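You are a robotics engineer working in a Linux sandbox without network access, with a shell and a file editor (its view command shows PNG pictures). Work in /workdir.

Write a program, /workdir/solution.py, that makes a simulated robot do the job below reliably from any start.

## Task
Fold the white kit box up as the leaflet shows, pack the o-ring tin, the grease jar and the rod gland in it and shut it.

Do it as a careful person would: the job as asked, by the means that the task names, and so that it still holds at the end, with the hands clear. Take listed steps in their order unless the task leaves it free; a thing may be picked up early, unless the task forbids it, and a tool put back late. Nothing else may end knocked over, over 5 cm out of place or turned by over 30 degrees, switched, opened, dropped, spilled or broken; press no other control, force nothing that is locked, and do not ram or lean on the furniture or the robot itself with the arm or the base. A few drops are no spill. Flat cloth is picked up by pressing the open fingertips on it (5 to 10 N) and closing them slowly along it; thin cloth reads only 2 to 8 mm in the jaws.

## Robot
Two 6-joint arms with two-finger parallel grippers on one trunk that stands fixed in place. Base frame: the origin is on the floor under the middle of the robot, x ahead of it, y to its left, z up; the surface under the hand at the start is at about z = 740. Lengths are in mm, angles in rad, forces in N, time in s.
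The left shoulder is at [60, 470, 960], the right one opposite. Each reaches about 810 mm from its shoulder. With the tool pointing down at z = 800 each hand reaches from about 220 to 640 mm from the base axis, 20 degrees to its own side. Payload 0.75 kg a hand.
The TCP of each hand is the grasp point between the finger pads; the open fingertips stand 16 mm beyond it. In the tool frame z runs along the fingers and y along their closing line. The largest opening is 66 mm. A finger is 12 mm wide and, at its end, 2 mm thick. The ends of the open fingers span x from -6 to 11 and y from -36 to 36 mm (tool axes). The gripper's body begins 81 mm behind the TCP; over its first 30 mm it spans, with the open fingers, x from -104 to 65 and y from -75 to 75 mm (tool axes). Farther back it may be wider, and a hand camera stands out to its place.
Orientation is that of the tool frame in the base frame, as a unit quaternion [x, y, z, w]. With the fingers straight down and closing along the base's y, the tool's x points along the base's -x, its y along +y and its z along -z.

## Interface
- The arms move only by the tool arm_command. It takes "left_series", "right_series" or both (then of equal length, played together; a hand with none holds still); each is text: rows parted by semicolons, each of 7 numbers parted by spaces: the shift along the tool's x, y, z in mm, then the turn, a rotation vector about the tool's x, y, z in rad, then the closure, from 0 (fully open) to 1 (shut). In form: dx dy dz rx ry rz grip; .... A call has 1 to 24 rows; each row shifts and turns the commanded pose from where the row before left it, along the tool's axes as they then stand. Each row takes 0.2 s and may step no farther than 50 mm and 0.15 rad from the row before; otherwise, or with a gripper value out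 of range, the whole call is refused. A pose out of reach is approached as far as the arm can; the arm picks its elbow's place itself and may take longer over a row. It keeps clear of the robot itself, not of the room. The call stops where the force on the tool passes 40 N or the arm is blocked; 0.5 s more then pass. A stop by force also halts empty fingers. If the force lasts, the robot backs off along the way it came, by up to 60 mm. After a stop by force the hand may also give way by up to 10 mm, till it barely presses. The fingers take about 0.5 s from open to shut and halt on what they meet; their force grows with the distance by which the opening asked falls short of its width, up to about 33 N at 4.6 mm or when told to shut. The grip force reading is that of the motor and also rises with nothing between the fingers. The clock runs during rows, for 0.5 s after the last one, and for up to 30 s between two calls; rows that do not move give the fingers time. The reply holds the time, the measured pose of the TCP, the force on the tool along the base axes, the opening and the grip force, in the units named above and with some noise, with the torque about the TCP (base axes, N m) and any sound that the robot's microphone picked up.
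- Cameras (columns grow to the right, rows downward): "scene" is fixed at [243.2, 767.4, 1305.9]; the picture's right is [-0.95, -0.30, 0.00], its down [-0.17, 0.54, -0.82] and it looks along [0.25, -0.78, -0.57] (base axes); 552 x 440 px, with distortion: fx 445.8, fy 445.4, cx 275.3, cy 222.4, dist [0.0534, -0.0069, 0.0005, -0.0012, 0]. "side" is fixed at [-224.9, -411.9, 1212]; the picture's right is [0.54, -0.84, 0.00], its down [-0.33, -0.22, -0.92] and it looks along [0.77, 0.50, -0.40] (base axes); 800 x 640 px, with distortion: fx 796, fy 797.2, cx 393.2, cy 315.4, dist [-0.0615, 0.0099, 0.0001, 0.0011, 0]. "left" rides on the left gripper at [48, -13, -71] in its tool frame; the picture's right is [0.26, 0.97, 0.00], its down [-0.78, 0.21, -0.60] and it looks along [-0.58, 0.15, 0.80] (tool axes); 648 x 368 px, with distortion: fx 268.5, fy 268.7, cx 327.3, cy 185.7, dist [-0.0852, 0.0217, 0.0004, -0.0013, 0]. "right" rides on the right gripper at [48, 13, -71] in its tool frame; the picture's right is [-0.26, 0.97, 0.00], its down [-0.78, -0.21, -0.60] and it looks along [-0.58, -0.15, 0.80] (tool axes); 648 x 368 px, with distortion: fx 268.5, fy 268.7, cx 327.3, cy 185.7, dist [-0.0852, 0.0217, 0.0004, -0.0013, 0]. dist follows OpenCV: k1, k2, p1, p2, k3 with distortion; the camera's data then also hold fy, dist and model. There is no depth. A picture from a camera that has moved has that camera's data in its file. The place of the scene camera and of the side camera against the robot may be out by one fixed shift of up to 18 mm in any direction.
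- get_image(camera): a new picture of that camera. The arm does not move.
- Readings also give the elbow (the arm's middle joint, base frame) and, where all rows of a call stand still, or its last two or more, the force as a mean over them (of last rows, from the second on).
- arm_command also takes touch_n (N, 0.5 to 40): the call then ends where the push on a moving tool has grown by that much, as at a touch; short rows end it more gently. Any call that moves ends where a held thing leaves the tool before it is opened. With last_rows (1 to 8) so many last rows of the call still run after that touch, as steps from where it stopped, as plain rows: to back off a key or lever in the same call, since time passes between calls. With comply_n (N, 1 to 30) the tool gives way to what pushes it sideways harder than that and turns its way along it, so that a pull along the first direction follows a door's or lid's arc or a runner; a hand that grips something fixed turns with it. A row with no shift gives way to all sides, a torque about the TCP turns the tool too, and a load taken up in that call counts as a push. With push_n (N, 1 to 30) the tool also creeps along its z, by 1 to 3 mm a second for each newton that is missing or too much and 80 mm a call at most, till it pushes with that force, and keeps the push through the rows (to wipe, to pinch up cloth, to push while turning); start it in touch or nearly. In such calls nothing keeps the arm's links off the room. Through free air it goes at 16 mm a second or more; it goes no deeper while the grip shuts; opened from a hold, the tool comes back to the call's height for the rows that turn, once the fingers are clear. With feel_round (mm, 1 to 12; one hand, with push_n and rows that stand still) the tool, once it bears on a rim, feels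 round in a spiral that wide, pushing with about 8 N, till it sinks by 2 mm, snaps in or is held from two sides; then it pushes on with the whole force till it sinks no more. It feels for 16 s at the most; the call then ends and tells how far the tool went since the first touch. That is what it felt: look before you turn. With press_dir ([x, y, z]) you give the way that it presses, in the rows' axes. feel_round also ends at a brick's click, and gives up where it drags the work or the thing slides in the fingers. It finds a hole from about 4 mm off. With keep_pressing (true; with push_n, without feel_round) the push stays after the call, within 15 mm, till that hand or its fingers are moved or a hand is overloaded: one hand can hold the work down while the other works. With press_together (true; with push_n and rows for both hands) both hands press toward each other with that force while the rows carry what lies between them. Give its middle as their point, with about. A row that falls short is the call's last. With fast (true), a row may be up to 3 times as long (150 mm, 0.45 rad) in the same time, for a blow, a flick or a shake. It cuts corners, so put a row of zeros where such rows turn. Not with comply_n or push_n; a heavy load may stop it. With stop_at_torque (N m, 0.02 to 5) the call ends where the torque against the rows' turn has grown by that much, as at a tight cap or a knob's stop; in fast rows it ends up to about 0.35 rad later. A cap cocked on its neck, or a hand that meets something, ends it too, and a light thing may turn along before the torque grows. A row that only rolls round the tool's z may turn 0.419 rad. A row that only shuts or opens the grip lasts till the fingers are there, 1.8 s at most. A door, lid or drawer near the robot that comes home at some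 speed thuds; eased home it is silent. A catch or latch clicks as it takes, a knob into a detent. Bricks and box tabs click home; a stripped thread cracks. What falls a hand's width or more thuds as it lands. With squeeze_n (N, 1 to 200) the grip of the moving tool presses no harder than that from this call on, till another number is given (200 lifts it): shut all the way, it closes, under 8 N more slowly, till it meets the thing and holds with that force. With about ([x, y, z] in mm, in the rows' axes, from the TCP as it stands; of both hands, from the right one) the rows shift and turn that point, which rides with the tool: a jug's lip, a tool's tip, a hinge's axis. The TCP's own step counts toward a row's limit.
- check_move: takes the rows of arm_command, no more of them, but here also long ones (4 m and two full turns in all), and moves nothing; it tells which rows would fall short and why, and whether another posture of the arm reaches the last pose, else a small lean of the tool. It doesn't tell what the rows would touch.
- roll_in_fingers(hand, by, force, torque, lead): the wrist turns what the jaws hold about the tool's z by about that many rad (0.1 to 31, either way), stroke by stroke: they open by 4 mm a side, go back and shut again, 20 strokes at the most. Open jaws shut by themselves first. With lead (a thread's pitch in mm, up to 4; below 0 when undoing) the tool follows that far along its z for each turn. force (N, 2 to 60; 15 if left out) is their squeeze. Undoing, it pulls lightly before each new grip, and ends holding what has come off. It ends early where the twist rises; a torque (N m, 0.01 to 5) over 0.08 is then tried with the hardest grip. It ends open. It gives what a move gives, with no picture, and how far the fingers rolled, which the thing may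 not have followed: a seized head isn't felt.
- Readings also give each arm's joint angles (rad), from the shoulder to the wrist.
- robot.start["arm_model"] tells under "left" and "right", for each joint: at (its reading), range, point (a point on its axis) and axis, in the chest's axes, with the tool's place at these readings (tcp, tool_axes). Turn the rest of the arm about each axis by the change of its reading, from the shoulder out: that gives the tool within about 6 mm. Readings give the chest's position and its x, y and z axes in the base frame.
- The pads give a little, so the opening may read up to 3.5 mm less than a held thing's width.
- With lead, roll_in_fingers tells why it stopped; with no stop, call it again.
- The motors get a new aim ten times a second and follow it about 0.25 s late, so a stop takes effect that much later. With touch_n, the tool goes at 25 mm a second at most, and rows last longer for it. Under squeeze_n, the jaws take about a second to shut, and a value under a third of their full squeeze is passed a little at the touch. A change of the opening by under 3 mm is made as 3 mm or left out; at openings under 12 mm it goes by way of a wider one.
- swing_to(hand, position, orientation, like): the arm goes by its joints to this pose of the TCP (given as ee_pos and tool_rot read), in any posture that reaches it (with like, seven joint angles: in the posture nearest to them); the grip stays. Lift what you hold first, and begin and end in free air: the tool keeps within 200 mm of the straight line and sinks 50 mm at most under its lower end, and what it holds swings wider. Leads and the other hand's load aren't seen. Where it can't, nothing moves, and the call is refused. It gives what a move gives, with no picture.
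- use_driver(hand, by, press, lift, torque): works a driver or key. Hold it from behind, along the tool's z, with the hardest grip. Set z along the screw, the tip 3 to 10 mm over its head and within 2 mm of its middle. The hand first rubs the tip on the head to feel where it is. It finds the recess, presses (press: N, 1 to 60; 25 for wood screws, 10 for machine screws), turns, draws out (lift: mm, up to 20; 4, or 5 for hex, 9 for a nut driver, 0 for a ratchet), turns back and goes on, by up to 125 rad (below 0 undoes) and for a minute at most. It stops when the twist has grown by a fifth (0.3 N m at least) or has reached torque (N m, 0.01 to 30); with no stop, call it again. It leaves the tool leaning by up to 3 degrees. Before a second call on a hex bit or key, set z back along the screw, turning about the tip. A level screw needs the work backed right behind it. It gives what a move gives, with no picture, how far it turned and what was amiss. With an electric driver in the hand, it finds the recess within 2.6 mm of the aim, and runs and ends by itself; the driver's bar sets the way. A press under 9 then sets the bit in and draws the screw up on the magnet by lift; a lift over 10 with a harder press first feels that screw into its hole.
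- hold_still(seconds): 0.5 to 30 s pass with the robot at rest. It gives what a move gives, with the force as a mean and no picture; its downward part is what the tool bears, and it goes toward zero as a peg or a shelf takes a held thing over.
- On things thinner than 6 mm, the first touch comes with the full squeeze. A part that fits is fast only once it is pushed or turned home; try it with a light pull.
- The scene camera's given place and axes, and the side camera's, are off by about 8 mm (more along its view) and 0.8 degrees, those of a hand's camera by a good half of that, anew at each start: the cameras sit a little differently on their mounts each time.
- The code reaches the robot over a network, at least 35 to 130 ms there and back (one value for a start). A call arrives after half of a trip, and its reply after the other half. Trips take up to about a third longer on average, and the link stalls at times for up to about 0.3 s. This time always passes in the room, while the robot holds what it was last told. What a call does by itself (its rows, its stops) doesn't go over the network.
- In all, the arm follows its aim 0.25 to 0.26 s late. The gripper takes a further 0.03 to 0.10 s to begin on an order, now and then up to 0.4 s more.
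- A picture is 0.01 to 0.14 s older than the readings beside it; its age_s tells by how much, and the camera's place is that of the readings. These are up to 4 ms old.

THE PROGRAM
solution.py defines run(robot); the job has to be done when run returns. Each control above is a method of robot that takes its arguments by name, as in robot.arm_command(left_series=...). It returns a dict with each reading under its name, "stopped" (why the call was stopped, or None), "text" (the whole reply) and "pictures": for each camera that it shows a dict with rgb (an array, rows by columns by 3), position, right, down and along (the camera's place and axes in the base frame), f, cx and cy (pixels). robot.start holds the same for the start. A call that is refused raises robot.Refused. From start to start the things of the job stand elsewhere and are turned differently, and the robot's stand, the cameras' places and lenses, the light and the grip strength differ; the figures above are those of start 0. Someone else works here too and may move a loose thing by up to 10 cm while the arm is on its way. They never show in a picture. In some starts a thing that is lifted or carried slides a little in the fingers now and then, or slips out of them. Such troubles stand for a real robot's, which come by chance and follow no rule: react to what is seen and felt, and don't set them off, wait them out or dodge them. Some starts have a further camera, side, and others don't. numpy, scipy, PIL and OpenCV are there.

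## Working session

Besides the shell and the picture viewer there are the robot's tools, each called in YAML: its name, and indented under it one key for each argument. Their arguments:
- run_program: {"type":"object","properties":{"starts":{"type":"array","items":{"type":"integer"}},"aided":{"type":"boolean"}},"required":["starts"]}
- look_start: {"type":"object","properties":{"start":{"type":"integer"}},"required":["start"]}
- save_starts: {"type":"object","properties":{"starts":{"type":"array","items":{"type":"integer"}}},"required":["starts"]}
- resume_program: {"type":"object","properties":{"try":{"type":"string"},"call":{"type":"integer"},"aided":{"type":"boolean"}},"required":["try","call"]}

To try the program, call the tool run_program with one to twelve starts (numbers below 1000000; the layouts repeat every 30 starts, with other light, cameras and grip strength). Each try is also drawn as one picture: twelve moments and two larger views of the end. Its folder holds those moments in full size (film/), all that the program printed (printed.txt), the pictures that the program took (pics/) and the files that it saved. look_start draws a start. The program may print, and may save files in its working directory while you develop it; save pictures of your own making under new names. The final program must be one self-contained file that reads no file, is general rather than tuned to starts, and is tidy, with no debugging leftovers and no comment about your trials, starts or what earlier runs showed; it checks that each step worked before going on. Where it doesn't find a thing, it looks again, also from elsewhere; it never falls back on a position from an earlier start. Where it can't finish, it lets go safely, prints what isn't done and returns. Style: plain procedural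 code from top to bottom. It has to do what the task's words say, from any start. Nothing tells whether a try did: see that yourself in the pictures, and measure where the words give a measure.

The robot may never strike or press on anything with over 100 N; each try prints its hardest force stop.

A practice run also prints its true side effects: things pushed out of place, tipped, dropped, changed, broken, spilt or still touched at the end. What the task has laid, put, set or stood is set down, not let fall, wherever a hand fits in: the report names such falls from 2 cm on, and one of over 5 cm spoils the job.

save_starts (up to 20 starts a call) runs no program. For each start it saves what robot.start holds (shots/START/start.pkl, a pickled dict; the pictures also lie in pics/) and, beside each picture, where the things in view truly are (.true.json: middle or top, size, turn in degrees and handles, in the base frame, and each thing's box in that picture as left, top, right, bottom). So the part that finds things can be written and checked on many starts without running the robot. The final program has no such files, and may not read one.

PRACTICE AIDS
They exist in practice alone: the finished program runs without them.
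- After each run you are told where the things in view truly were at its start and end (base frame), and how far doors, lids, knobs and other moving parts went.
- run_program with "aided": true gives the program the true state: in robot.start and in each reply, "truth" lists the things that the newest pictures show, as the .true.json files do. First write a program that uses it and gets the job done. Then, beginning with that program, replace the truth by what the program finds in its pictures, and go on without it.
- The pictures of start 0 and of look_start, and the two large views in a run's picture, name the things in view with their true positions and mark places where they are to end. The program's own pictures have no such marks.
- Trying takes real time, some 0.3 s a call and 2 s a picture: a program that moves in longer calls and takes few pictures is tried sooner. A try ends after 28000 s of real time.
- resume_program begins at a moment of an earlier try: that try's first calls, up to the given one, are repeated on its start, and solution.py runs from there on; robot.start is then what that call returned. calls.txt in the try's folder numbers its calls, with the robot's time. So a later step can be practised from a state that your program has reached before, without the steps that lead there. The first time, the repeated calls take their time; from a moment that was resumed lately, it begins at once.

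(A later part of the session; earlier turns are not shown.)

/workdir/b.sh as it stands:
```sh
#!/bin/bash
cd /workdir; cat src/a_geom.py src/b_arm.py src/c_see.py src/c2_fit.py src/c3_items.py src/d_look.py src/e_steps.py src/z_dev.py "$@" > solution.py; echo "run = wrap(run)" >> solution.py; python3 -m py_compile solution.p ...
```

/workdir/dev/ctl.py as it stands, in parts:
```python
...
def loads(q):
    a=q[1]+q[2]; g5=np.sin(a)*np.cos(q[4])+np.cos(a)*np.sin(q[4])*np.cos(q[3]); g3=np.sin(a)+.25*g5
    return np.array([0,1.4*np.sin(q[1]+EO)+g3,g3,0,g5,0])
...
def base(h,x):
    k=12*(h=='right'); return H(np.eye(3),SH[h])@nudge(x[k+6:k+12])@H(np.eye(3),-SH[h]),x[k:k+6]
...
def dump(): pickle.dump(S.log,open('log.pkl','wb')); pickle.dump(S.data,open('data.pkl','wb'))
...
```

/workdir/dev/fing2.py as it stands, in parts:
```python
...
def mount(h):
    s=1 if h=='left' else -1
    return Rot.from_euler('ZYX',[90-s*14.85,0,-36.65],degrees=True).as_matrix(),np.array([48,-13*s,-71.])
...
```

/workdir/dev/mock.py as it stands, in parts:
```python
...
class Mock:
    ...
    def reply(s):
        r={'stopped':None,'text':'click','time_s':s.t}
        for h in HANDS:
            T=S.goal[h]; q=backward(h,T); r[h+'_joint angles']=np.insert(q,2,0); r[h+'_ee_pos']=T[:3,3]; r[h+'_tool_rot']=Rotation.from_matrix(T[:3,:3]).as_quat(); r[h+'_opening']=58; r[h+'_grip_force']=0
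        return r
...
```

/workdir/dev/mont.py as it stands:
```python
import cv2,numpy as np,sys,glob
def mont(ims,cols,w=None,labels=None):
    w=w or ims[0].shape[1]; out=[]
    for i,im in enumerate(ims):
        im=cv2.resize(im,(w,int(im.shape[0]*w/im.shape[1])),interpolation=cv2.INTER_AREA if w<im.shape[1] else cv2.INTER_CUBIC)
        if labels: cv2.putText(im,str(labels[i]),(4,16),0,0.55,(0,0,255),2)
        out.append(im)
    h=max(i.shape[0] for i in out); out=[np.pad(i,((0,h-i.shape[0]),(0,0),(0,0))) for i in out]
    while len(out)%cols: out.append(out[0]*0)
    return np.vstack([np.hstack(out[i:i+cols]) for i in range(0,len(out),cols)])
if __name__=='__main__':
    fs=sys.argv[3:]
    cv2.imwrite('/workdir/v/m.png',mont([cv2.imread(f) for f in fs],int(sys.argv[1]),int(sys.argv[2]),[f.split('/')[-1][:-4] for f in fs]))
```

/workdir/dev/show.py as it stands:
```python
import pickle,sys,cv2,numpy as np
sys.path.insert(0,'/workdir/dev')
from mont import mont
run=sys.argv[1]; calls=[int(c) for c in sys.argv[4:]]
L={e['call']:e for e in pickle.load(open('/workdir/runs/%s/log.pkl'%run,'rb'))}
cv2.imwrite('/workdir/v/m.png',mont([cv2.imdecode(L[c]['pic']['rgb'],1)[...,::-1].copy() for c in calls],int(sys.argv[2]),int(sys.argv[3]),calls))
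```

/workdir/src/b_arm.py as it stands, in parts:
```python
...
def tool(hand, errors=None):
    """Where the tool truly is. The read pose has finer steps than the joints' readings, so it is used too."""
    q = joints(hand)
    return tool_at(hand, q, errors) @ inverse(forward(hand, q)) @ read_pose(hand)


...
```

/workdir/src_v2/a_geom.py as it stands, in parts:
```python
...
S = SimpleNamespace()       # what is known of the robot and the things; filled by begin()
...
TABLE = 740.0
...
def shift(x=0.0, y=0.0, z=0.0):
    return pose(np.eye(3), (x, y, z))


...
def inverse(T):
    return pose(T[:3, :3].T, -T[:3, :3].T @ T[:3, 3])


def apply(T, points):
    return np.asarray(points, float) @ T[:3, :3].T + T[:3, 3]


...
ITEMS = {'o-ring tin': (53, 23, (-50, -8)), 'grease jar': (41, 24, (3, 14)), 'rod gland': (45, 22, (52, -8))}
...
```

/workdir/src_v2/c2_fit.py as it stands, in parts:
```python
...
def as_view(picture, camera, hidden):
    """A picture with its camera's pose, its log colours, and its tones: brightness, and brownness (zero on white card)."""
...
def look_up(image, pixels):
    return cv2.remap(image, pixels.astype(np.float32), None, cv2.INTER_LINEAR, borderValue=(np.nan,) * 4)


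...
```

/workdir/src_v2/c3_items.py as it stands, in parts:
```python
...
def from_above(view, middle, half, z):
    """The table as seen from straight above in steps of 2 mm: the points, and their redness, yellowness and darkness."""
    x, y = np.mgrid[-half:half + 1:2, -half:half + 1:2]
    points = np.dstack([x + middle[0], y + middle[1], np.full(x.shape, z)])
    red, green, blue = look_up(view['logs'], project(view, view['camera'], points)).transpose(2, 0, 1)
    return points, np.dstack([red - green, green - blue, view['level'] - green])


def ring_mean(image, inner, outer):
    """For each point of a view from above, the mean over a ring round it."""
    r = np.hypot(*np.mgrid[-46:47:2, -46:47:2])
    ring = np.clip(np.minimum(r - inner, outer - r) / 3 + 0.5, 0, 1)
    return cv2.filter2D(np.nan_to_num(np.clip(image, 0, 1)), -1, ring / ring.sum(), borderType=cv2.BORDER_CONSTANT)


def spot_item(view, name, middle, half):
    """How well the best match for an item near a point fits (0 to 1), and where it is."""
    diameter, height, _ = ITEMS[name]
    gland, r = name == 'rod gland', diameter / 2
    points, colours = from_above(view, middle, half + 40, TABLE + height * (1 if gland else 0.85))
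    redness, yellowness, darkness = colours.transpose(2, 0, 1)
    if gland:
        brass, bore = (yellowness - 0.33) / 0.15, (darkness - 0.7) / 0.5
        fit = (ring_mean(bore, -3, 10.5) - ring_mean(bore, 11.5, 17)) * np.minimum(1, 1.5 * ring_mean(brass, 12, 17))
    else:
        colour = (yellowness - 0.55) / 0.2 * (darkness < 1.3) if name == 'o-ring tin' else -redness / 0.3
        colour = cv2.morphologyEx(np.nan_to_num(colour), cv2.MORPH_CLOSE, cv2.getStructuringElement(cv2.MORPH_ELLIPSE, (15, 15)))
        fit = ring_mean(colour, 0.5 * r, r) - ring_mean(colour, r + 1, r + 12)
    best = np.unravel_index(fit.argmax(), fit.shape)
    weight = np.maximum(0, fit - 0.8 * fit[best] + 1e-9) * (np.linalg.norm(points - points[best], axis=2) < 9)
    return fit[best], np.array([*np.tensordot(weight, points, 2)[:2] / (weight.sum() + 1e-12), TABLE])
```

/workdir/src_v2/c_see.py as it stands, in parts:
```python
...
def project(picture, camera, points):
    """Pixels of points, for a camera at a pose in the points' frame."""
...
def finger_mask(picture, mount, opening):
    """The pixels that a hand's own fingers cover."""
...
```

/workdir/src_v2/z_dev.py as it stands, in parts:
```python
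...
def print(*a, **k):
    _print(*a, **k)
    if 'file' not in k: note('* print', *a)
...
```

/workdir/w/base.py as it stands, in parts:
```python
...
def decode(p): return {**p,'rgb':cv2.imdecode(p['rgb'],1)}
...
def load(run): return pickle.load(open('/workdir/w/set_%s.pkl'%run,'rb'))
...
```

```bash
cd /workdir; cut -c1-200 runs/091_start78/log.txt | grep -v "travel/calibrate" | sed -n 1,140p | grep -E "\* |>>|slide|hold_down|park|put_down" | cut -c1-190; ls shots/18/pics
```

```text
#7 * truth search [295.0, 168.0, 741.0] 42.0 0  o(534,3,751|0) g(551,-161,752|0) r(391,-51,751|0)
#25 * saved coarse
#36 * items o0.65(531,-6)e-3,-9 g0.84(554,-167)e3,-6 r0.86(397,-55)e6,-4
#38 * items g0.88(555,-166)e4,-5
#39     park/pick_up/move r t=54 at [ -35.2 -415.7   18.6] err [-0.4  0.1 -1.7] F [2.4, 1.5, 4.7] op 66.0 d 554
#41     park/put_down/move r t=58 at [ -78.2 -472.5   54.6] err [ 0.2  1.2 -1.7] F [18.7, 10.3, -5.6] op 38.8 d 527
#42     park/put_down/travel r t=59 at [ -95.7 -490.1   54.3] err [-0.3  0.6 -2. ] F [20.0, 9.0, -5.6] op 38.8 d 516
#43     park/put_down/move r t=60 at [ -97.  -491.4   28.9] err [-1.5 -0.6 -1.4] F [3.4, 2.0, 5.1] op 38.8 d 515
#44     park/put_down/move r t=62 at [ -97.2 -491.1   18.2] err [-1.8 -0.4 -1.1] F [-6.9, -3.3, 7.0] op 38.8 d 515
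#46     park/put_down/move r t=65 at [ -94.6 -492.1   95.6] err [ 0.9 -1.4  0.3] F [-2.3, -0.4, -8.0] op 51.8 d 520
#47     put_down/look_down_on/travel r t=66 at [-113.8 -485.2  107.1] err [ 0.3 -1.  -0.4] F [18.5, 7.9, -3.7] op 65.8 d 502
#48 * items g0.87(560,-264)e3,-5
#49     put_down/withdraw/move r t=67 at [-113.7 -485.4  122.4] err [ 0.4 -1.3 -0.1] F [-1.8, -0.8, -8.3] op 65.8 d 505
#50     put_down/withdraw/travel r t=70 at [-269.2 -267.2  266.4] err [-0.2 -1.4  1.4] F [9.6, 10.0, 1.0] op 65.8 d 394
#61 * items o0.66(531,-6)e-3,-9 g0.84(559,-264)e2,-5 r0.86(396,-55)e5,-4
#63 * items r0.92(396,-53)e5,-2
#64     park/pick_up/move r t=91 at [ -78.4 -224.8   20.4] err [-1.1 -0.   0.1] F [2.6, 3.3, 6.4] op 65.8 d 509
#66     park/put_down/move r t=98 at [-109.7 -532.2   53.3] err [-0.9  2.3 -3. ] F [-12.1, -4.0, 1.9] op 44.8 d 520
#67     park/put_down/travel r t=99 at [-124.9 -563.9   52.5] err [-1.5  2.9 -3.8] F [-13.8, -3.7, 1.9] op 44.8 d 521
#68     park/put_down/move r t=100 at [-124.3 -564.7   27.7] err [-1.   2.1 -2.6] F [3.1, 2.0, 3.1] op 44.8 d 520
#69     park/put_down/move r t=101 at [-124.1 -565.7   19.8] err [-0.8  1.1  0.5] F [-0.6, 0.1, 7.3] op 44.8 d 520
#71     park/put_down/move r t=104 at [-122.9 -567.5   95.2] err [ 0.5 -0.7 -0.1] F [-1.2, -0.3, -7.7] op 55.8 d 525
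#72     put_down/look_down_on/travel r t=106 at [-141.  -557.8  106.9] err [-0.1 -0.2 -0.6] F [20.3, 5.5, -3.5] op 65.8 d 507
#73 * items r0.79(589,-337)e2,-5
#74     put_down/withdraw/move r t=106 at [-140.2 -558.1  122.6] err [ 0.6 -0.6  0.1] F [-0.3, 0.3, -7.8] op 65.8 d 510
#75     put_down/withdraw/travel r t=109 at [-269.  -266.2  265.9] err [-0.  -0.4  0.9] F [9.6, 9.4, 1.3] op 65.8 d 394
#86 * items o0.65(531,-6)e-3,-9 g0.84(558,-264)e1,-5 r0.80(591,-337)e4,-5
#88 * items o0.64(534,-3)e-0,-6
#89     park/pick_up/move r t=131 at [  55.3 -281.1   19.8] err [ 0.5 -0.8 -0.5] F [-15.0, -16.3, 5.4] op 65.8 d 569
#92     park/put_down/move r t=140 at [-135.4 -432.7   54.8] err [ 0.2  0.7 -1.4] F [14.4, 6.5, -7.3] op 51.0 d 420
#93     park/put_down/travel r t=141 at [-154.5 -439.7   54.7] err [-0.3  1.1 -1.6] F [13.5, 5.9, -7.7] op 51.0 d 404
#94     park/put_down/move r t=142 at [-156.7 -439.9   28.4] err [-2.4  0.9 -1.8] F [-6.0, -2.3, 5.6] op 51.0 d 404
#95     park/put_down/move r t=143 at [-153.6 -441.8   19.9] err [ 0.7 -1.   0.6] F [-11.2, -3.7, 7.3] op 51.0 d 405
#96 >> ['heard: thud']
#97     park/put_down/move r t=147 at [-153.8 -441.6   95.7] err [ 0.5 -0.8  0.4] F [-1.9, 0.1, -8.4] op 64.0 d 407
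#98     put_down/look_down_on/travel r t=148 at [-170.6 -447.   100.9] err [-0.2  1.   0. ] F [13.5, 5.5, -5.8] op 64.0 d 397
#99 * items o0.51(578,-336)e29,-214
#99 * print making room for the blank: the o-ring tin is not where it should be; trying again
#115 * items o0.58(583,-328)e34,-206 g0.83(559,-263)e2,-4 r0.79(590,-336)e3,-4
#117 * look 306 167 42.4 q0.79 off -0.6 6 -7 
#120 * look 306 167 42.3 q0.78 off -0.7 6 -8 
#123 * look 306 166 42.3 q0.77 off -0.7 6 -8 
#125     hold_down/come_down/travel r t=187 at [ -58.3 -116.6  118.4] err [-0.1 -0.5 -1.6] F [-7.2, -15.8, 2.3] op 0.0 d 515
#127     hold_down/come_down/move r t=189 at [ -60.1 -116.3   27.4] err [-1.8 -0.2 -3. ] F [-1.1, -2.2, 4.9] op 0.0 d 508
#128     slide_blank/hold_down r t=191 at [ -58.7 -115.6   21.4] err [-0.5  0.5  0.9] F [-1.8, -2.8, 16.2] op 0.0 d 508
#129     hold_down/come_down/travel l t=194 at [ 55.3 148.  119.9] err [-0.1  0.8 -0.1] F [2.4, -0.9, 7.8] op 0.0 d 264
#131     hold_down/come_down/move l t=196 at [ 54.6 146.8  29.8] err [-0.8 -0.5  1. ] F [3.5, -3.2, 6.4] op 0.0 d 244
#132     slide_blank/hold_down l t=198 at [ 54.7 147.2  19.8] err [-0.7 -0.1  1. ] F [2.9, -2.3, 7.0] op 0.0 d 244
#133     slide_blank r t=203 at [-108.1 -228.8   19. ] err [-1.4  6.7  0.2] F [-2.9, 1.3, 14.2] op 0.0 d 508
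#133     slide_blank l t=203 at [ 155.1 -129.9   17.1] err [-2.1  0.3 -2.6] F [-10.6, 6.6, 2.7] op 0.0 d 509
#134     slide_blank/withdraw/move l t=205 at [ 57.9 146.3 127. ] err [ 2.4 -3.5  7. ] F [-0.4, 0.3, -8.2] op 0.0 d 518
#135     slide_blank/withdraw/move r t=207 at [ -53.6 -111.8  119.6] err [-0.2  1.  -0.4] F [-0.8, -0.6, -8.1] op 0.0 d 518
#136     slide_blank/withdraw/travel l t=210 at [-132.6  281.2  314.5] err [-0.3 -1.6  4.5] F [11.3, -7.8, 3.8] op 65.8 d 418
#136     slide_blank/withdraw/travel r t=210 at [-149.8 -247.9  264.4] err [-0.9  1.2 -0.6] F [7.8, 11.8, 2.6] op 66.0 d 394
#138 * look 351 21 23.9 q0.20 off -16.1 -16 -38 fw=46(0) bw=57(-0)
#141 * look 350 20 23.6 q0.28 off -16.4 -17 -38 fw=51(0) wt=93(0) rlw=104(0)
#144 * look 350 20 23.8 q0.29 off -16.2 -17 -38 fw=64(0) wt=107(0) iw=82(0) rlw=105(0) llw=87
#145 * print Not done: finding the box, and the steps after it.
#145 * end sim 232 real 123 Sun Dec 27 13:57:55 2026
000_left.json
000_left.png
000_left.true.json
000_right.json
000_right.png
000_right.true.json
000_scene.json
000_scene.png
000_scene.true.json
000_side.json
000_side.png
000_side.true.json
```

View /workdir/runs/091_start78/film.png

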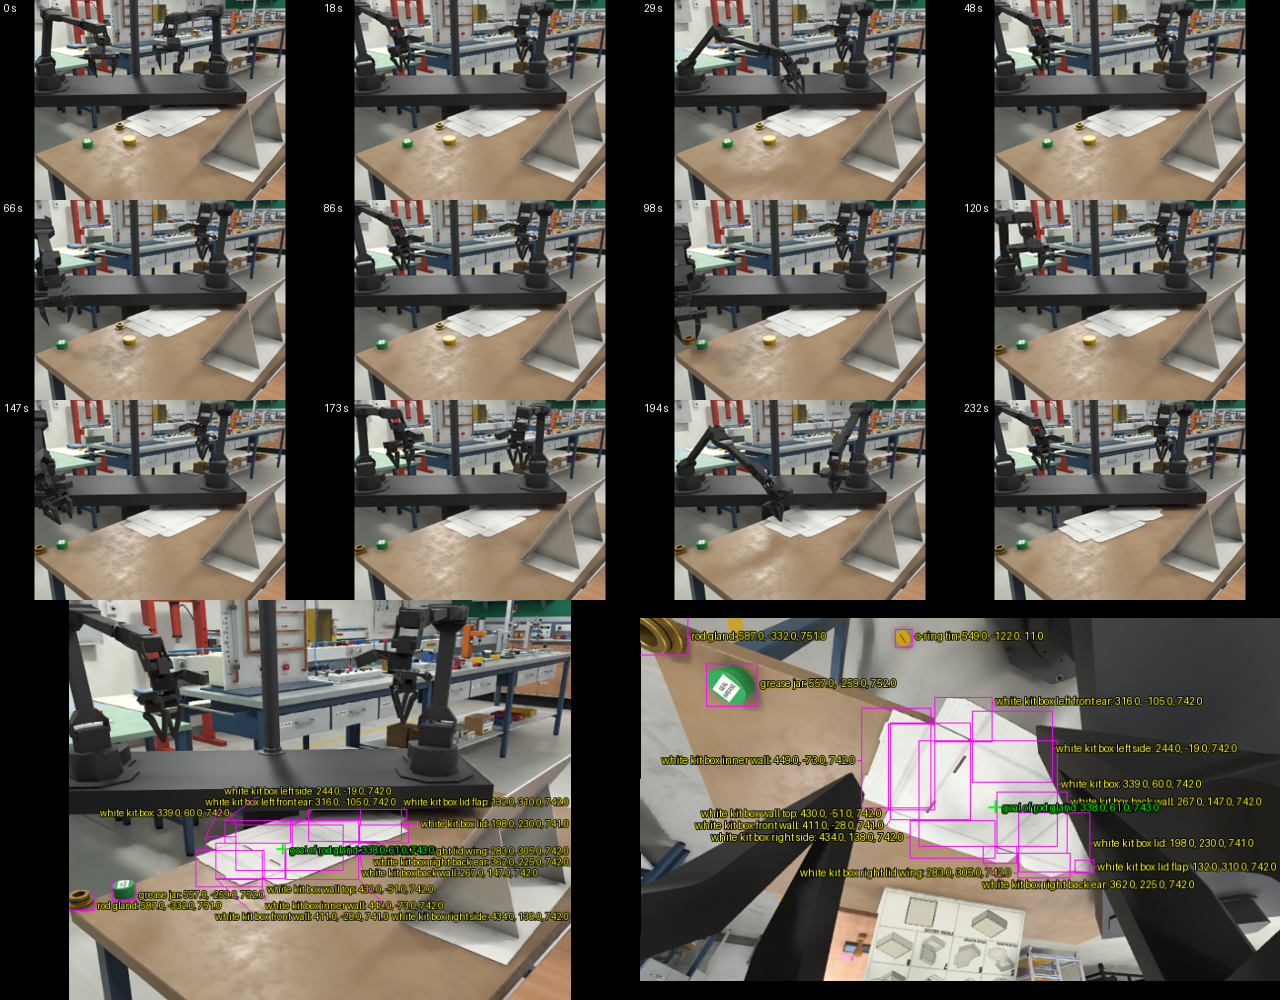

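```bash
cd /workdir; cat w/base.py; ls w; python3 - <<'E'
import re,glob
rows=[]
for f in sorted(glob.glob('runs/08[89]*/log.txt')+glob.glob('runs/09*/log.txt')):
    last={}
    for l in open(f):
        m=re.match(r'#(\d+)\s+(\S+) ([lr]) t=\d+ at \[(.*?)\] err \[(.*?)\] F \[(.*?)\] op (\S+) d (\d+)',l)
        if not m: continue
        who,h=m[2],m[3]; F=[float(v) for v in m[6].split(',')]; e=[float(v) for v in m[5].split()]
        if who.endswith('/hold_down'):
            rows.append((who.split('/')[-2],h,int(m[8]),F[2]-last[h][0][2],e[2],last[h][0][2],f.split('/')[1]))
        last[h]=(F,e)
import numpy as np, collections
g=collections.defaultdict(list)
for r in rows: g[r[0],r[1],r[2]//60*60].append(r[3:6])
for k in sorted(g):
    a=np.array(g[k]); print(k,len(a),'dF',np.percentile(a[:,0],[0,10,50,90,100]).round(1),'ez',np.percentile(a[:,1],[0,50,100]).round(1),'F0',np.percentile(a[:,2],[0,50,100]).round(1))
E
```

```text
import sys,pickle,glob,os,time
for f in ('a_geom','b_arm','c_see'): exec(open('/workdir/src/%s.py'%f).read())
np.set_printoptions(precision=1, suppress=True, linewidth=220)
def note(*a): pass
def short(n): return ''.join(w[0] for w in n.split())
def decode(p): return {**p,'rgb':cv2.imdecode(p['rgb'],1)}
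sys.path.insert(0,'/workdir/dev')
from mont import mont
RUNS=[os.path.basename(f)[4:-4] for f in sorted(glob.glob('/workdir/w/set_*.pkl'))]
def load(run): return pickle.load(open('/workdir/w/set_%s.pkl'%run,'rb'))
def truth_angles(d): return {n:(d['true_angles'][n] if (n in d['seen'] or n not in [ear(1,1),ear(-1,1)]) else d['angles'][n]) for n in PANELS}
base.py
bias.py
bias2.py
cal.py
ev.py
feat.py
feat2.py
feat3.py
gl.py
init.py
it0.py
it1.py
it2.py
it3.py
mkset.py
ov.py
piv.py
piv2.py
prof.pkl
rep.py
res.pkl
set_060_start0.pkl
set_060_start21.pkl
set_060_start3.pkl
set_060_start9.pkl
set_062_start1.pkl
set_062_start12.pkl
set_062_start26.pkl
set_062_start7.pkl
set_069_start2.pkl
set_069_start4.pkl
set_069_start8.pkl
set_076_start13.pkl
set_076_start2.pkl
set_076_start5.pkl
set_076_start8.pkl
set_087_start10.pkl
set_087_start11.pkl
set_087_start13.pkl
set_087_start14.pkl
set_087_start2.pkl
set_087_start6.pkl
sv.py
('hold_floor', 'l', 360) 34 dF [ 9.9 10.7 13.2 15.8 18.3] ez [-1.2 -0.7 -0.1] F0 [4.  5.6 6.9]
('hold_floor', 'l', 420) 57 dF [ 8.9 11.4 13.8 15.9 17.9] ez [-1.4 -0.8  0.2] F0 [4.2 5.6 7.4]
('slide_blank', 'l', 240) 3 dF [ 0.6  3.1 13.1 16.2 17. ] ez [-0.5 -0.1  1. ] F0 [6.3 6.4 6.6]
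('slide_blank', 'l', 300) 6 dF [11.  11.4 14.2 14.7 14.8] ez [-1.4 -0.6 -0.4] F0 [5.3 5.6 5.8]
('slide_blank', 'l', 360) 73 dF [ 7.   8.6 10.8 13.7 17. ] ez [-1.6 -0.6  0. ] F0 [3.9 5.2 9.3]
('slide_blank', 'l', 420) 74 dF [ 7.6  9.7 11.9 13.9 16.2] ez [-2.  -0.6  0.4] F0 [3.5 5.1 6.4]
('slide_blank', 'l', 480) 4 dF [ 9.5 10.3 12.6 14.  14.4] ez [-1.9 -0.8  0. ] F0 [3.7 4.8 5.7]
('slide_blank', 'r', 420) 35 dF [ 2.9 10.5 13.  15.5 18.1] ez [-8.3  0.2  0.7] F0 [4.1 5.  6.1]
('slide_blank', 'r', 480) 125 dF [ 6.8 10.7 12.7 15.2 17.3] ez [-0.7  0.3  1.2] F0 [3.5 4.7 6.1]
('stand_side', 'l', 420) 3 dF [13.6 13.9 15.  16.8 17.2] ez [-0.5 -0.4  0.1] F0 [5.7 6.1 6.9]
('stand_side', 'l', 480) 28 dF [11.  12.2 14.3 16.9 18.4] ez [-0.7 -0.   1.1] F0 [5.2 6.4 7.3]
('stand_side', 'r', 420) 31 dF [ 6.3  8.1 10.4 12.9 14.4] ez [-1.  -0.3  0.8] F0 [6.2 7.7 9.6]
('turn_ear', 'l', 300) 40 dF [ 9.8 12.2 14.3 16.4 20.6] ez [-1.2 -0.4  0. ] F0 [4.  5.4 6.7]
('turn_ear', 'l', 360) 26 dF [ 9.4 11.6 14.2 17.3 18. ] ez [-1.5 -0.6  0.2] F0 [4.3 5.6 6.5]
('turn_ear', 'r', 360) 61 dF [-0.3 12.6 16.2 18.8 22.2] ez [-12.1   0.2   0.8] F0 [4.2 5.2 6.6]
```

```bash
cd /workdir; cat > w/mkitems.py <<'E'
exec(open('/workdir/w/base.py').read())
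for f in ('c2_fit','c3_items','d_look'): exec(open('/workdir/src/%s.py'%f).read())
out=[]
for f in sorted(glob.glob('/workdir/runs/08[89]*/log.pkl')+glob.glob('/workdir/runs/09*/log.pkl')):
    run=f.split('/')[-2]
    for e in pickle.load(open(f,'rb')):
        if e['cam']=='right' and ('find_items' in e['tag'][-3:] or 'look_down_on' in e['tag'][-3:]):
            vars(S).update(pickle.loads(e['S'])); S.reply=e['reply']
            tr={t['name']:np.array(t['centre']) for t in e['truth'] or [] if t['name'] in ITEMS}
            out.append(dict(run=run,call=e['call'],kind='find' if 'find_items' in e['tag'][-3:] else 'down',pic=e['pic'],camera=tool('right')@S.mount['right'],mount=S.mount['right'],op=S.reply['right_opening'],truth=tr,items=dict(S.items),box=S.box,locked=bool(S.locked)))
pickle.dump(out,open('/workdir/w/items.pkl','wb')); print(len(out))
E
python3 w/mkitems.py; python3 dev/show.py 091_start78 2 640 27 29 31 88
```

```text
737
```

View /workdir/v/m.png

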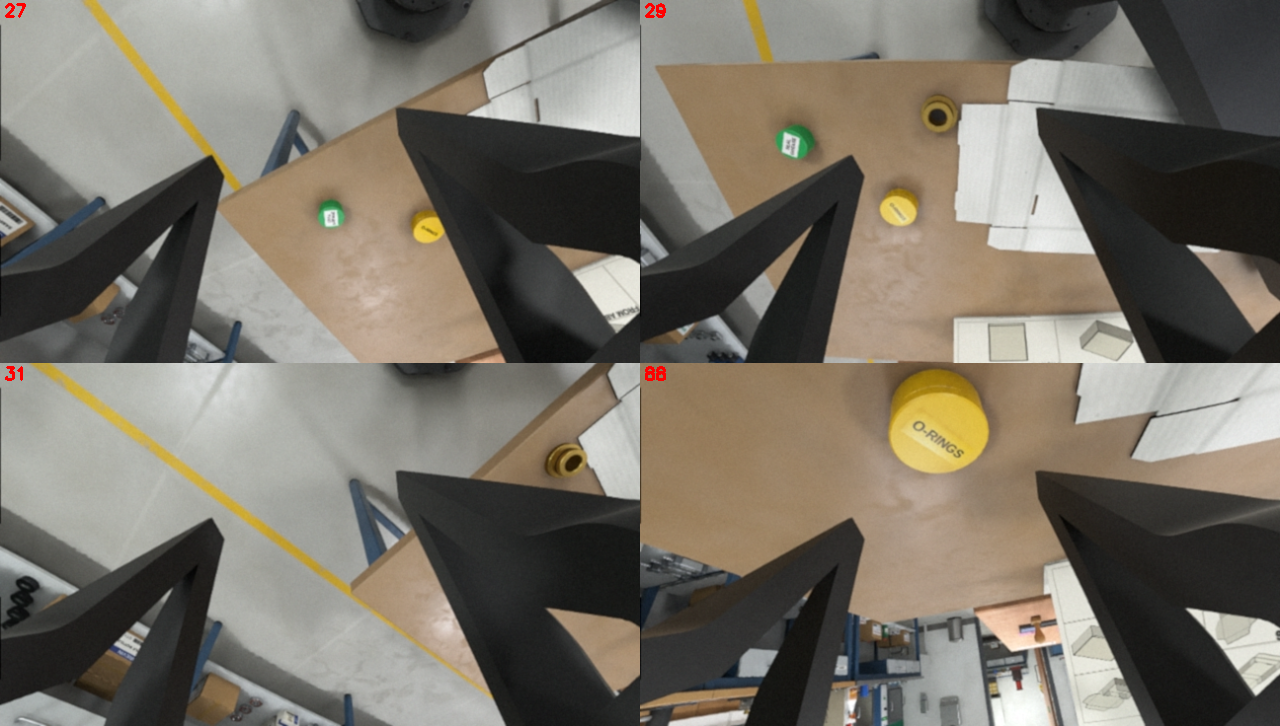

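```bash
cd /workdir; cat > w/it4.py <<'E'
exec(open('/workdir/w/base.py').read())
for f in ('c2_fit','c3_items'): exec(open('/workdir/src/%s.py'%f).read())
if len(sys.argv)>1: exec(open(sys.argv[1]).read())
L=pickle.load(open('/workdir/w/items.pkl','rb'))
def view_of(d):
    p=decode(d['pic']); return as_view(p,d['camera'],finger_mask(p,d['mount'],d['op']))
if __name__=='__main__':
    res={n:[] for n in ITEMS}
    for i,d in enumerate(L):
        v=view_of(d)
        for n in ITEMS:
            if d['kind']=='down':
                if n not in d['truth'] or np.linalg.norm(d['truth'][n][:2]-d['camera'][:2,3])>110: continue
                f,p=spot_item(v,n,d['items'][n],110)
            else: f,p=spot_item(v,n,(450,-150),280)
            e=np.linalg.norm(p[:2]-d['truth'][n][:2]) if n in d['truth'] else 999
            res[n].append((i,d['kind']=='down',f,e))
    pickle.dump(res,open('/workdir/w/itres.pkl','wb'))
    for n in ITEMS:
        a=np.array(res[n],float)
        for k in (0,1):
            b=a[a[:,1]==k]; ok=b[:,3]<22
            print(n,'down' if k else 'find',ok.sum(),'true',np.percentile(b[ok,2]*100,[0,2,5,10,25,50,90]).round(),'false',(~ok).sum(),[(int(i),round(f,2)) for i,_,f,_ in sorted(b[~ok].tolist(),key=lambda r:-r[2])[:6]], 'low',[(int(i),round(f,2)) for i,_,f,_ in sorted(b[ok].tolist(),key=lambda r:r[2])[:6]])
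E
time python3 w/it4.py
```

```text
o-ring tin find 363 true [19. 47. 56. 61. 73. 86. 96.] false 47 [(696, 0.63), (692, 0.62), (698, 0.62), (733, 0.58), (149, 0.57), (435, 0.57)] low [(472, 0.19), (219, 0.34), (216, 0.36), (299, 0.4), (100, 0.42), (92, 0.43)]
o-ring tin down 140 true [41. 54. 56. 60. 76. 90. 96.] false 53 [(109, 0.6), (39, 0.59), (38, 0.52), (77, 0.52), (386, 0.51), (58, 0.49)] low [(236, 0.41), (294, 0.48), (95, 0.53), (202, 0.54), (591, 0.54), (704, 0.55)]
grease jar find 320 true [ 4. 10. 36. 69. 72. 81. 94.] false 90 [(230, 0.54), (713, 0.29), (405, 0.2), (645, 0.2), (657, 0.2), (650, 0.19)] low [(434, 0.04), (65, 0.05), (445, 0.06), (78, 0.08), (139, 0.08), (74, 0.09)]
grease jar down 153 true [ 8. 22. 35. 42. 70. 85. 89.] false 18 [(326, 0.1), (35, 0.05), (409, 0.03), (408, 0.02), (309, 0.02), (614, 0.0)] low [(346, 0.08), (501, 0.09), (552, 0.16), (640, 0.22), (400, 0.27), (342, 0.27)]
rod gland find 332 true [ 3. 12. 34. 66. 75. 83. 88.] false 78 [(612, 0.31), (610, 0.31), (228, 0.29), (223, 0.27), (218, 0.26), (641, 0.19)] low [(637, 0.03), (653, 0.03), (691, 0.03), (420, 0.06), (697, 0.07), (397, 0.07)]
rod gland down 116 true [56. 79. 81. 82. 87. 89. 92.] false 23 [(504, 0.18), (508, 0.15), (353, 0.1), (604, 0.06), (666, 0.05), (453, 0.05)] low [(560, 0.56), (320, 0.78), (349, 0.79), (724, 0.79), (360, 0.8), (423, 0.81)]
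real	0m39.427s
user	0m40.160s
sys	0m0.348s
```

```bash
cd /workdir; cat > w/it5.py <<'E'
import sys; args=sys.argv[1:]; sys.argv=sys.argv[:1]
__name__='x'; exec(open('/workdir/w/it4.py').read())
res=pickle.load(open('/workdir/w/itres.pkl','rb'))['o-ring tin']
low=sorted([r for r in res if r[3]<22],key=lambda r:r[2])
sel=[r for r in low if r[1]][:10]+[r for r in low if not r[1] and r[2]>0.5][:10]+[r for r in low if r[2]>0.9][::40][:4]
ims=[]
for i,_,f,e in sel:
    d=L[i]; v=view_of(d); t=d['truth']['o-ring tin']
    P,C=from_above(v,t,50,TABLE+19.5)
    rgb=look_up(v['rgb'].astype(np.float32),project(v,v['camera'],P))
    y=np.clip(np.nan_to_num(C[...,1])*200,0,255)
    im=np.hstack([np.nan_to_num(rgb),np.dstack([y]*3)]).astype(np.uint8)
    im=cv2.resize(im,None,fx=3,fy=3,interpolation=cv2.INTER_NEAREST)[...,::-1].copy()
    r=np.hypot(*(P[...,:2]-t[:2]).transpose(2,0,1))
    cv2.putText(im,'%d %.2f y%.2f/%.2f'%(i,f,np.nanpercentile(C[...,1][r<22],50),np.nanpercentile(C[...,1][r>40],50)),(2,12),0,0.45,(0,0,255),1); ims.append(im)
cv2.imwrite('/workdir/v/m.png',np.vstack([np.hstack(ims[k:k+4]) for k in range(0,24,4)]))
E
python3 w/it5.py
```

```text
(no output)
```

View /workdir/v/m.png

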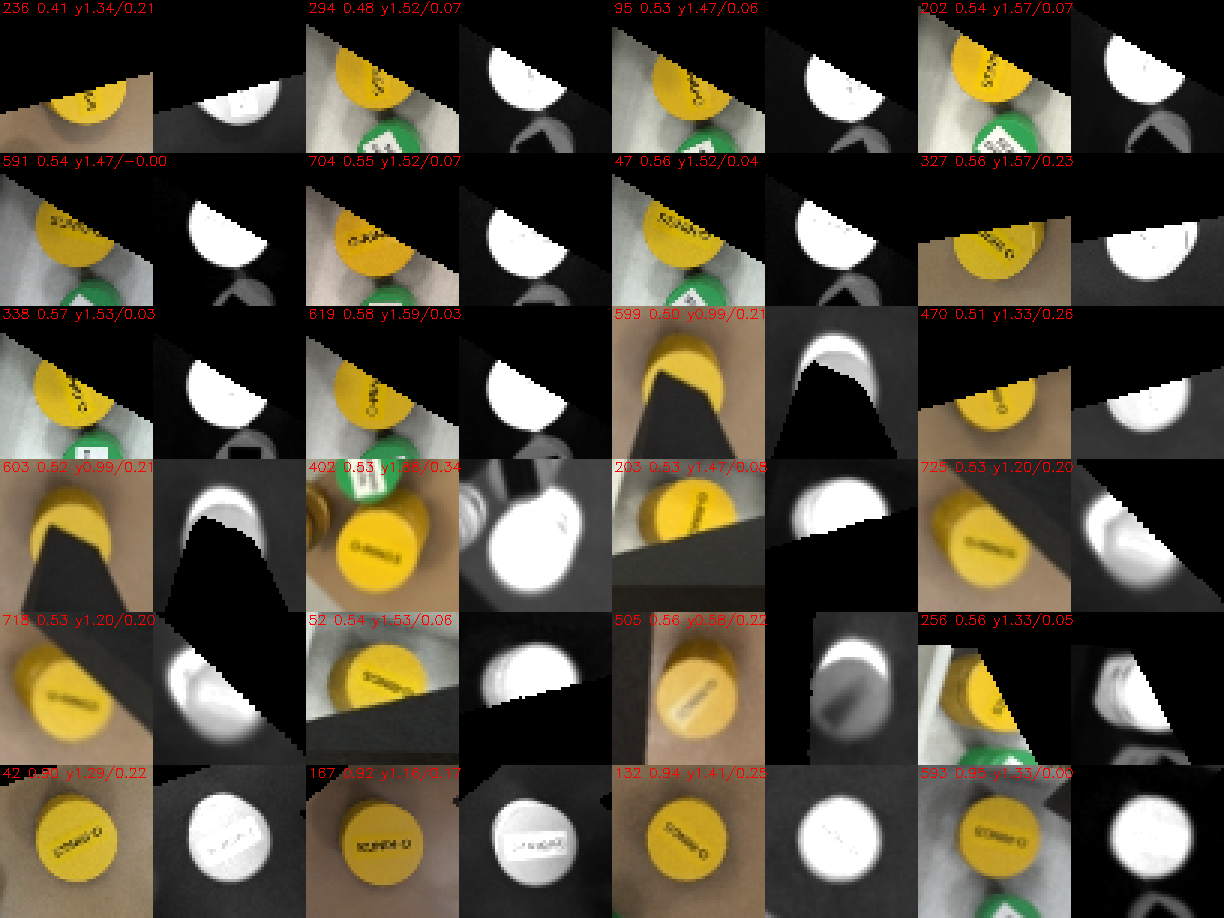

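```bash
cd /workdir; cp -r src src_v3; python3 - <<'E'
s=open('src/c3_items.py').read()
i=s.index('def spot_item')
s=s[:i]+'''def painted(name, colours):
    """Where a view from above has the tin's yellow or the jar's green, with their labels filled in."""
    redness, yellowness, darkness = colours.transpose(2, 0, 1)
    paint = (yellowness - 0.45) / 0.2 * (darkness < 1.3) if name == 'o-ring tin' else -redness / 0.3
    return cv2.morphologyEx(np.nan_to_num(paint), cv2.MORPH_CLOSE, cv2.getStructuringElement(cv2.MORPH_ELLIPSE, (15, 15)))


def spot_item(view, name, middle, half):
    """How well the best match for an item near a point fits (0 to 1), and where it is."""
    diameter, height, _ = ITEMS[name]
    (points, foot), (_, top) = (from_above(view, middle, half + 40, TABLE + z) for z in (0.2 * height, height))
    bore = (top[..., 2] - 0.7) / 0.5
    if name == 'rod gland':
        brass = np.minimum(1, 1.5 * ring_mean((top[..., 1] - 0.33) / 0.15, 12, 17))
        fit = (ring_mean(bore, -3, 10.5) - ring_mean(bore, 11.5, 17)) * brass
    else:
        paint, r = np.minimum(painted(name, foot), painted(name, top)), diameter / 2
        fit = ring_mean(paint, 0.5 * r, r) - ring_mean(paint, r + 1, r + 12)
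        fit -= ring_mean(bore, -3, 16) * (name == 'o-ring tin')
    best = np.unravel_index(fit.argmax(), fit.shape)
    weight = np.maximum(0, fit - 0.8 * fit[best] + 1e-9) * (np.linalg.norm(points - points[best], axis=2) < 9)
    return fit[best], np.array([*np.tensordot(weight, points, 2)[:2] / (weight.sum() + 1e-12), TABLE])
'''
open('w/c3_new.py','w').write(s)
E
cat >> w/it4.py <<'E'
    # spread between views: error against the run's median error
    for n in ITEMS:
        import collections; g=collections.defaultdict(list)
        for i,k,f,e in res[n]:
            if e<22 and f>0.7:
                d=L[i]; v=view_of(d); p=spot_item(v,n,d['truth'][n],20)[1]
                g[d['run'],d['locked'],tuple(np.round(d['truth'][n][:2]))].append((k,*(p[:2]-d['truth'][n][:2]),f))
        dif=[]
        for rows in g.values():
            a=np.array(rows,float)
            if (a[:,0]==1).any() and (a[:,0]==0).any(): dif+=list(a[a[:,0]==0,1:3]-a[a[:,0]==1,1:3].mean(0))
        dif=np.array(dif); print(n,'find - down',len(dif),dif.mean(0),dif.std(0))
E
python3 w/it4.py | tail -3 & python3 w/it4.py w/c3_new.py; wait
```

```text
o-ring tin find - down 239 [-2.  -0.3] [2.1 1.6]
grease jar find - down 242 [-0.9 -1. ] [1.6 2.1]
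rod gland find - down 267 [-0.  -0.7] [1.1 0.9]
o-ring tin find 371 true [14. 37. 49. 62. 82. 90. 95.] false 39 [(733, 0.26), (365, 0.25), (626, 0.21), (728, 0.2), (732, 0.18), (734, 0.16)] low [(472, 0.14), (363, 0.27), (535, 0.28), (219, 0.35), (663, 0.35), (256, 0.36)]
o-ring tin down 141 true [35. 41. 46. 51. 76. 91. 96.] false 52 [(282, 0.27), (360, 0.23), (479, 0.22), (660, 0.21), (684, 0.2), (298, 0.2)] low [(236, 0.35), (294, 0.39), (39, 0.39), (95, 0.41), (704, 0.44), (202, 0.45)]
grease jar find 319 true [ 1.  4. 33. 78. 87. 93. 95.] false 91 [(713, 0.27), (645, 0.16), (405, 0.16), (657, 0.16), (650, 0.15), (661, 0.15)] low [(434, 0.01), (78, 0.01), (65, 0.01), (74, 0.01), (449, 0.04), (426, 0.04)]
grease jar down 150 true [ 1. 22. 24. 30. 79. 93. 95.] false 21 [(342, 0.18), (326, 0.12), (35, 0.04), (409, 0.03), (408, 0.01), (309, 0.0)] low [(346, 0.01), (501, 0.01), (552, 0.07), (99, 0.22), (51, 0.22), (298, 0.23)]
rod gland find 332 true [ 3. 12. 34. 66. 75. 83. 88.] false 78 [(612, 0.31), (610, 0.31), (228, 0.29), (223, 0.27), (218, 0.26), (641, 0.19)] low [(637, 0.03), (653, 0.03), (691, 0.03), (420, 0.06), (697, 0.07), (397, 0.07)]
rod gland down 116 true [56. 79. 81. 82. 87. 89. 92.] false 23 [(504, 0.18), (508, 0.15), (353, 0.1), (604, 0.06), (666, 0.05), (453, 0.05)] low [(560, 0.56), (320, 0.78), (349, 0.79), (724, 0.79), (360, 0.8), (423, 0.81)]
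o-ring tin find - down 257 [-1.6  0.3] [2.2 2. ]
grease jar find - down 255 [-0.5 -0.5] [1.  1.2]
rod gland find - down 267 [-0.  -0.7] [1.1 0.9]
```

```bash
cd /workdir; cat > w/it6.py <<'E'
import sys; sys.argv=sys.argv[:1]
__name__='x'; exec(open('/workdir/w/it4.py').read())
old=spot_item; exec(open('/workdir/w/c3_new.py').read())
R={n:[] for n in ITEMS}
for i,d in enumerate(L):
    if d['kind']!='down': continue
    T=d['camera']@inverse(d['mount']); p=apply(T@shift(x=-20),(0,0,0))
    n=min(ITEMS,key=lambda n:np.linalg.norm(d['items'][n][:2]-p[:2])); v=view_of(d)
    (f0,p0),(f1,p1)=old(v,n,d['items'][n],110),spot_item(v,n,d['items'][n],110)
    R[n].append((i,f0,f1,*(T[:3,:3].T@(p1-p0))[:2]))
for n in ITEMS:
    a=np.array(R[n]); print(n,len(a),'old',np.percentile(a[:,1]*100,[0,2,5,10,50]).round(),'new',np.percentile(a[:,2]*100,[0,2,5,10,50]).round(),'shift',np.median(a[:,3:],0),np.percentile(abs(a[:,3:]),95,axis=0),[(int(r[0]),round(float(r[2]),2),L[int(r[0])]['run']) for r in a[a[:,2].argsort()[:4]]])
E
python3 w/it6.py
cat > w/tm.py <<'E'
import sys; sys.argv=sys.argv[:1]
__name__='x'; exec(open('/workdir/w/it4.py').read())
import collections; g=collections.OrderedDict()
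for d in L:
    if d['kind']=='find':
        a=g.setdefault(d['run'],[])
        if not a or d['call']-a[-1]['call']==2: a.append(d)
ims=[]
for run,ds in g.items():
    V=[view_of(d) for d in ds]; C=np.array([from_above(v,(480,-220),240,TABLE)[1] for v in V]); P=from_above(V[0],(480,-220),240,TABLE)[0]
    redness, yellowness, darkness = np.moveaxis(C, -1, 0)
    ok=((redness > 0.03) & (redness + yellowness > 0.17) & (yellowness < 0.42) & (darkness < 1))
    rgb=np.zeros(P.shape)
    for v,c in list(zip(V,C))[::-1]:
        im=look_up(v['rgb'].astype(np.float32),project(v,v['camera'],P)); m=np.isfinite(c[...,0]); rgb[m]=im[m]
    rgb[~ok.any(0)]=rgb[~ok.any(0)]*0.6+(0,0,100)
    im=rgb.astype(np.uint8)[::-1,::-1,::-1].copy(); im=cv2.resize(im,(213,213),interpolation=cv2.INTER_AREA); cv2.putText(im,'%s %d'%(run[9:],len(V)),(2,12),0,0.5,(0,255,255),1); ims.append(im)
while len(ims)%6: ims.append(ims[0]*0)
cv2.imwrite('/workdir/v/m.png',np.vstack([np.hstack(ims[k:k+6]) for k in range(0,len(ims),6)]))
E
python3 w/tm.py
```

```text
o-ring tin 106 old [51. 61. 72. 88. 91.] new [17. 76. 86. 86. 95.] shift [-0.6 -0.1] [2.4 0.4] [(731, 0.17, '091_start78'), (640, 0.76, '091_start48'), (651, 0.76, '091_start48'), (400, 0.77, '090_start48')]
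grease jar 112 old [70. 71. 75. 80. 87.] new [78. 82. 86. 90. 94.] shift [-0.6 -0.1] [0.9 0.3] [(338, 0.78, '089_start45'), (47, 0.81, '088_start2'), (227, 0.82, '089_start39'), (568, 0.84, '090_start55')]
rod gland 109 old [78. 80. 82. 82. 89.] new [78. 80. 82. 82. 89.] shift [0. 0.] [0. 0.] [(320, 0.78, '089_start44'), (724, 0.79, '091_start78'), (360, 0.8, '090_start46'), (423, 0.81, '090_start49')]
```

View /workdir/v/m.png

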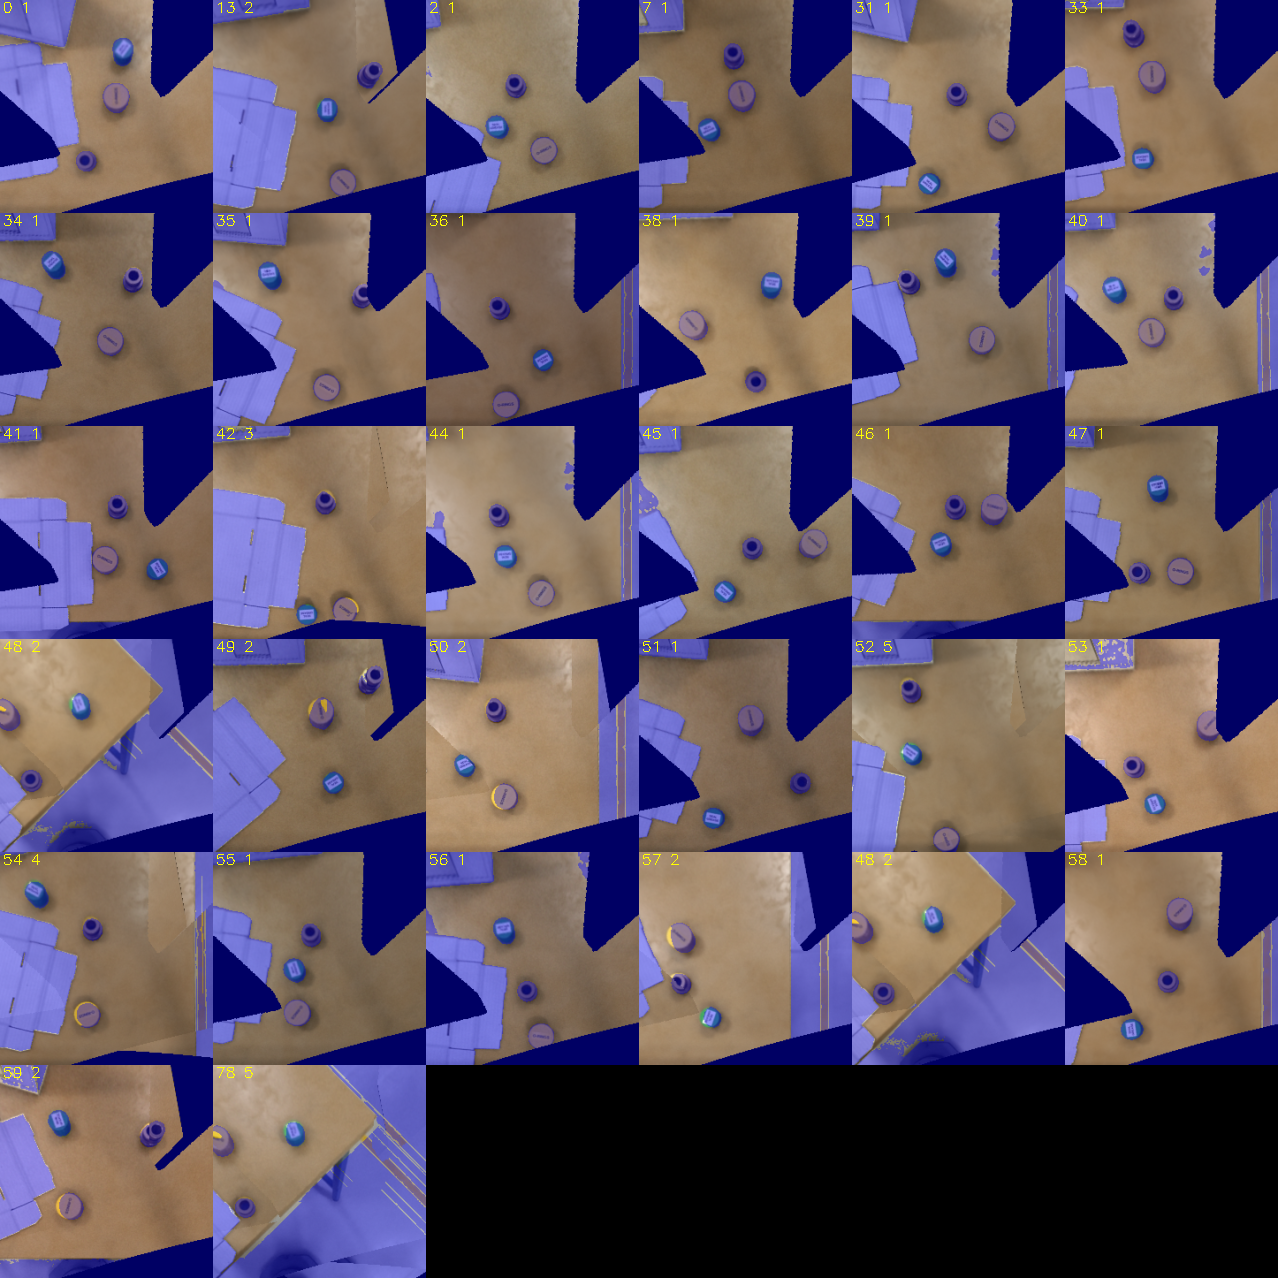

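```bash
cd /workdir; for f in runs/08[89]*/log.txt runs/09*/log.txt; do grep -H -B3 "\* print.*trying again" $f | grep -v "^--" | grep -E "force|print" | sed 's/runs\///; s/\/log.txt//' | cut -c1-170; done | grep print; grep -h -B8 -A2 ">>.*force" runs/08[89]*/log.txt runs/09*/log.txt | grep -E "slide_blank [lr]|slide_blank/hold_down l|>>|take_edge" | cut -c1-200 | head -40
```

```text
089_start33:#66 * print making room for the blank: the jaws missed the rod gland; trying again
089_start33:#101 * print sliding the blank into reach: stopped in row 6 (left hand): the force on the tool passed its limit at 40 N (the readings are from after the stop)
089_start33:#163 * print folding up the left side: stopped in row 8 (left hand): the force on the tool passed its limit at 40 N (the readings are from after the stop); th
089_start36:#32 * print making room for the blank: the jaws missed the o-ring tin; trying again
089_start40:#32 * print making room for the blank: the jaws missed the rod gland; trying again
089_start41:#103 * print folding up the left side: stopped in row 11 (right hand): the force on the tool passed its limit at 40 N (the readings are from after the stop); 
090_start48:#312 * print turning in the right front ear: a pose is out of reach; trying again
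090_start48:#331 * print turning in the right front ear: a pose is out of reach; trying again
090_start48:#350 * print turning in the right front ear: a pose is out of reach; trying again
090_start48:#375 * print turning in the right front ear: a pose is out of reach; trying again
090_start48:#402 * print turning in the right front ear: a pose is out of reach; trying again
090_start48:#429 * print turning in the right front ear: a pose is out of reach; trying again
090_start53:#491 * print packing the o-ring tin: the jaws missed the o-ring tin; trying again
090_start55:#32 * print making room for the blank: the jaws missed the rod gland; trying again
091_start58:#90 * print sliding the blank into reach: stopped in row 13 (left hand): the force on the tool passed its limit at 40 N (the readings are from after the stop)
091_start78:#99 * print making room for the blank: the o-ring tin is not where it should be; trying again
#100     slide_blank/hold_down l t=158 at [  1.6 198.6  18.2] err [-0.6  0.3 -0.6] F [1.0, -2.2, 18.3] op 0.0 d 367
#101 >> ['stopped in row 6 (left hand): the force on the tool passed its limit at 40 N (the readings are from after the stop); the commanded pose is now the measured one']
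#101     slide_blank r t=160 at [ -57.4 -192.3   21.9] err [0. 0. 0.] F [-9.1, -12.4, 2.1] op 0.0 d 484
#101     slide_blank l t=160 at [ 26.  172.4  18.4] err [0. 0. 0.] F [9.9, -6.6, -0.1] op 0.3 d 400
#163 >> ['stopped in row 8 (left hand): the force on the tool passed its limit at 40 N (the readings are from after the stop); the commanded pose is now the measured one']
#163     lever_up/take_edge l t=267 at [-126.3   73.    21. ] err [0. 0. 0.] F [4.6, -3.5, 1.9] op 65.9 d 371
#100     lever_up/take_edge l t=162 at [-114.6   68.8   18.7] err [-0.2 -1.8 -0.4] F [-3.8, 0.8, 21.8] op 65.9 d 385
#103 >> ['stopped in row 11 (right hand): the force on the tool passed its limit at 40 N (the readings are from after the stop); the commanded pose is now the measured one']
#103     lever_up/take_edge r t=172 at [-123.3  -71.9   19.6] err [0. 0. 0.] F [4.4, 2.5, 0.7] op 65.6 d 435
#89     slide_blank/hold_down l t=133 at [  1.8 200.   17.6] err [-1.  -0.1 -1.2] F [8.0, -2.7, 17.4] op 0.0 d 379
#90 >> ['stopped in row 13 (left hand): the force on the tool passed its limit at 40 N (the readings are from after the stop); the commanded pose is now the measured one']
#90     slide_blank r t=136 at [  96.4 -240.8   19.8] err [0. 0. 0.] F [2.8, 2.3, -0.5] op 0.0 d 495
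#90     slide_blank l t=136 at [ 31.5 131.7  18.4] err [0. 0. 0.] F [9.3, -4.6, 2.9] op 9.8 d 414
```

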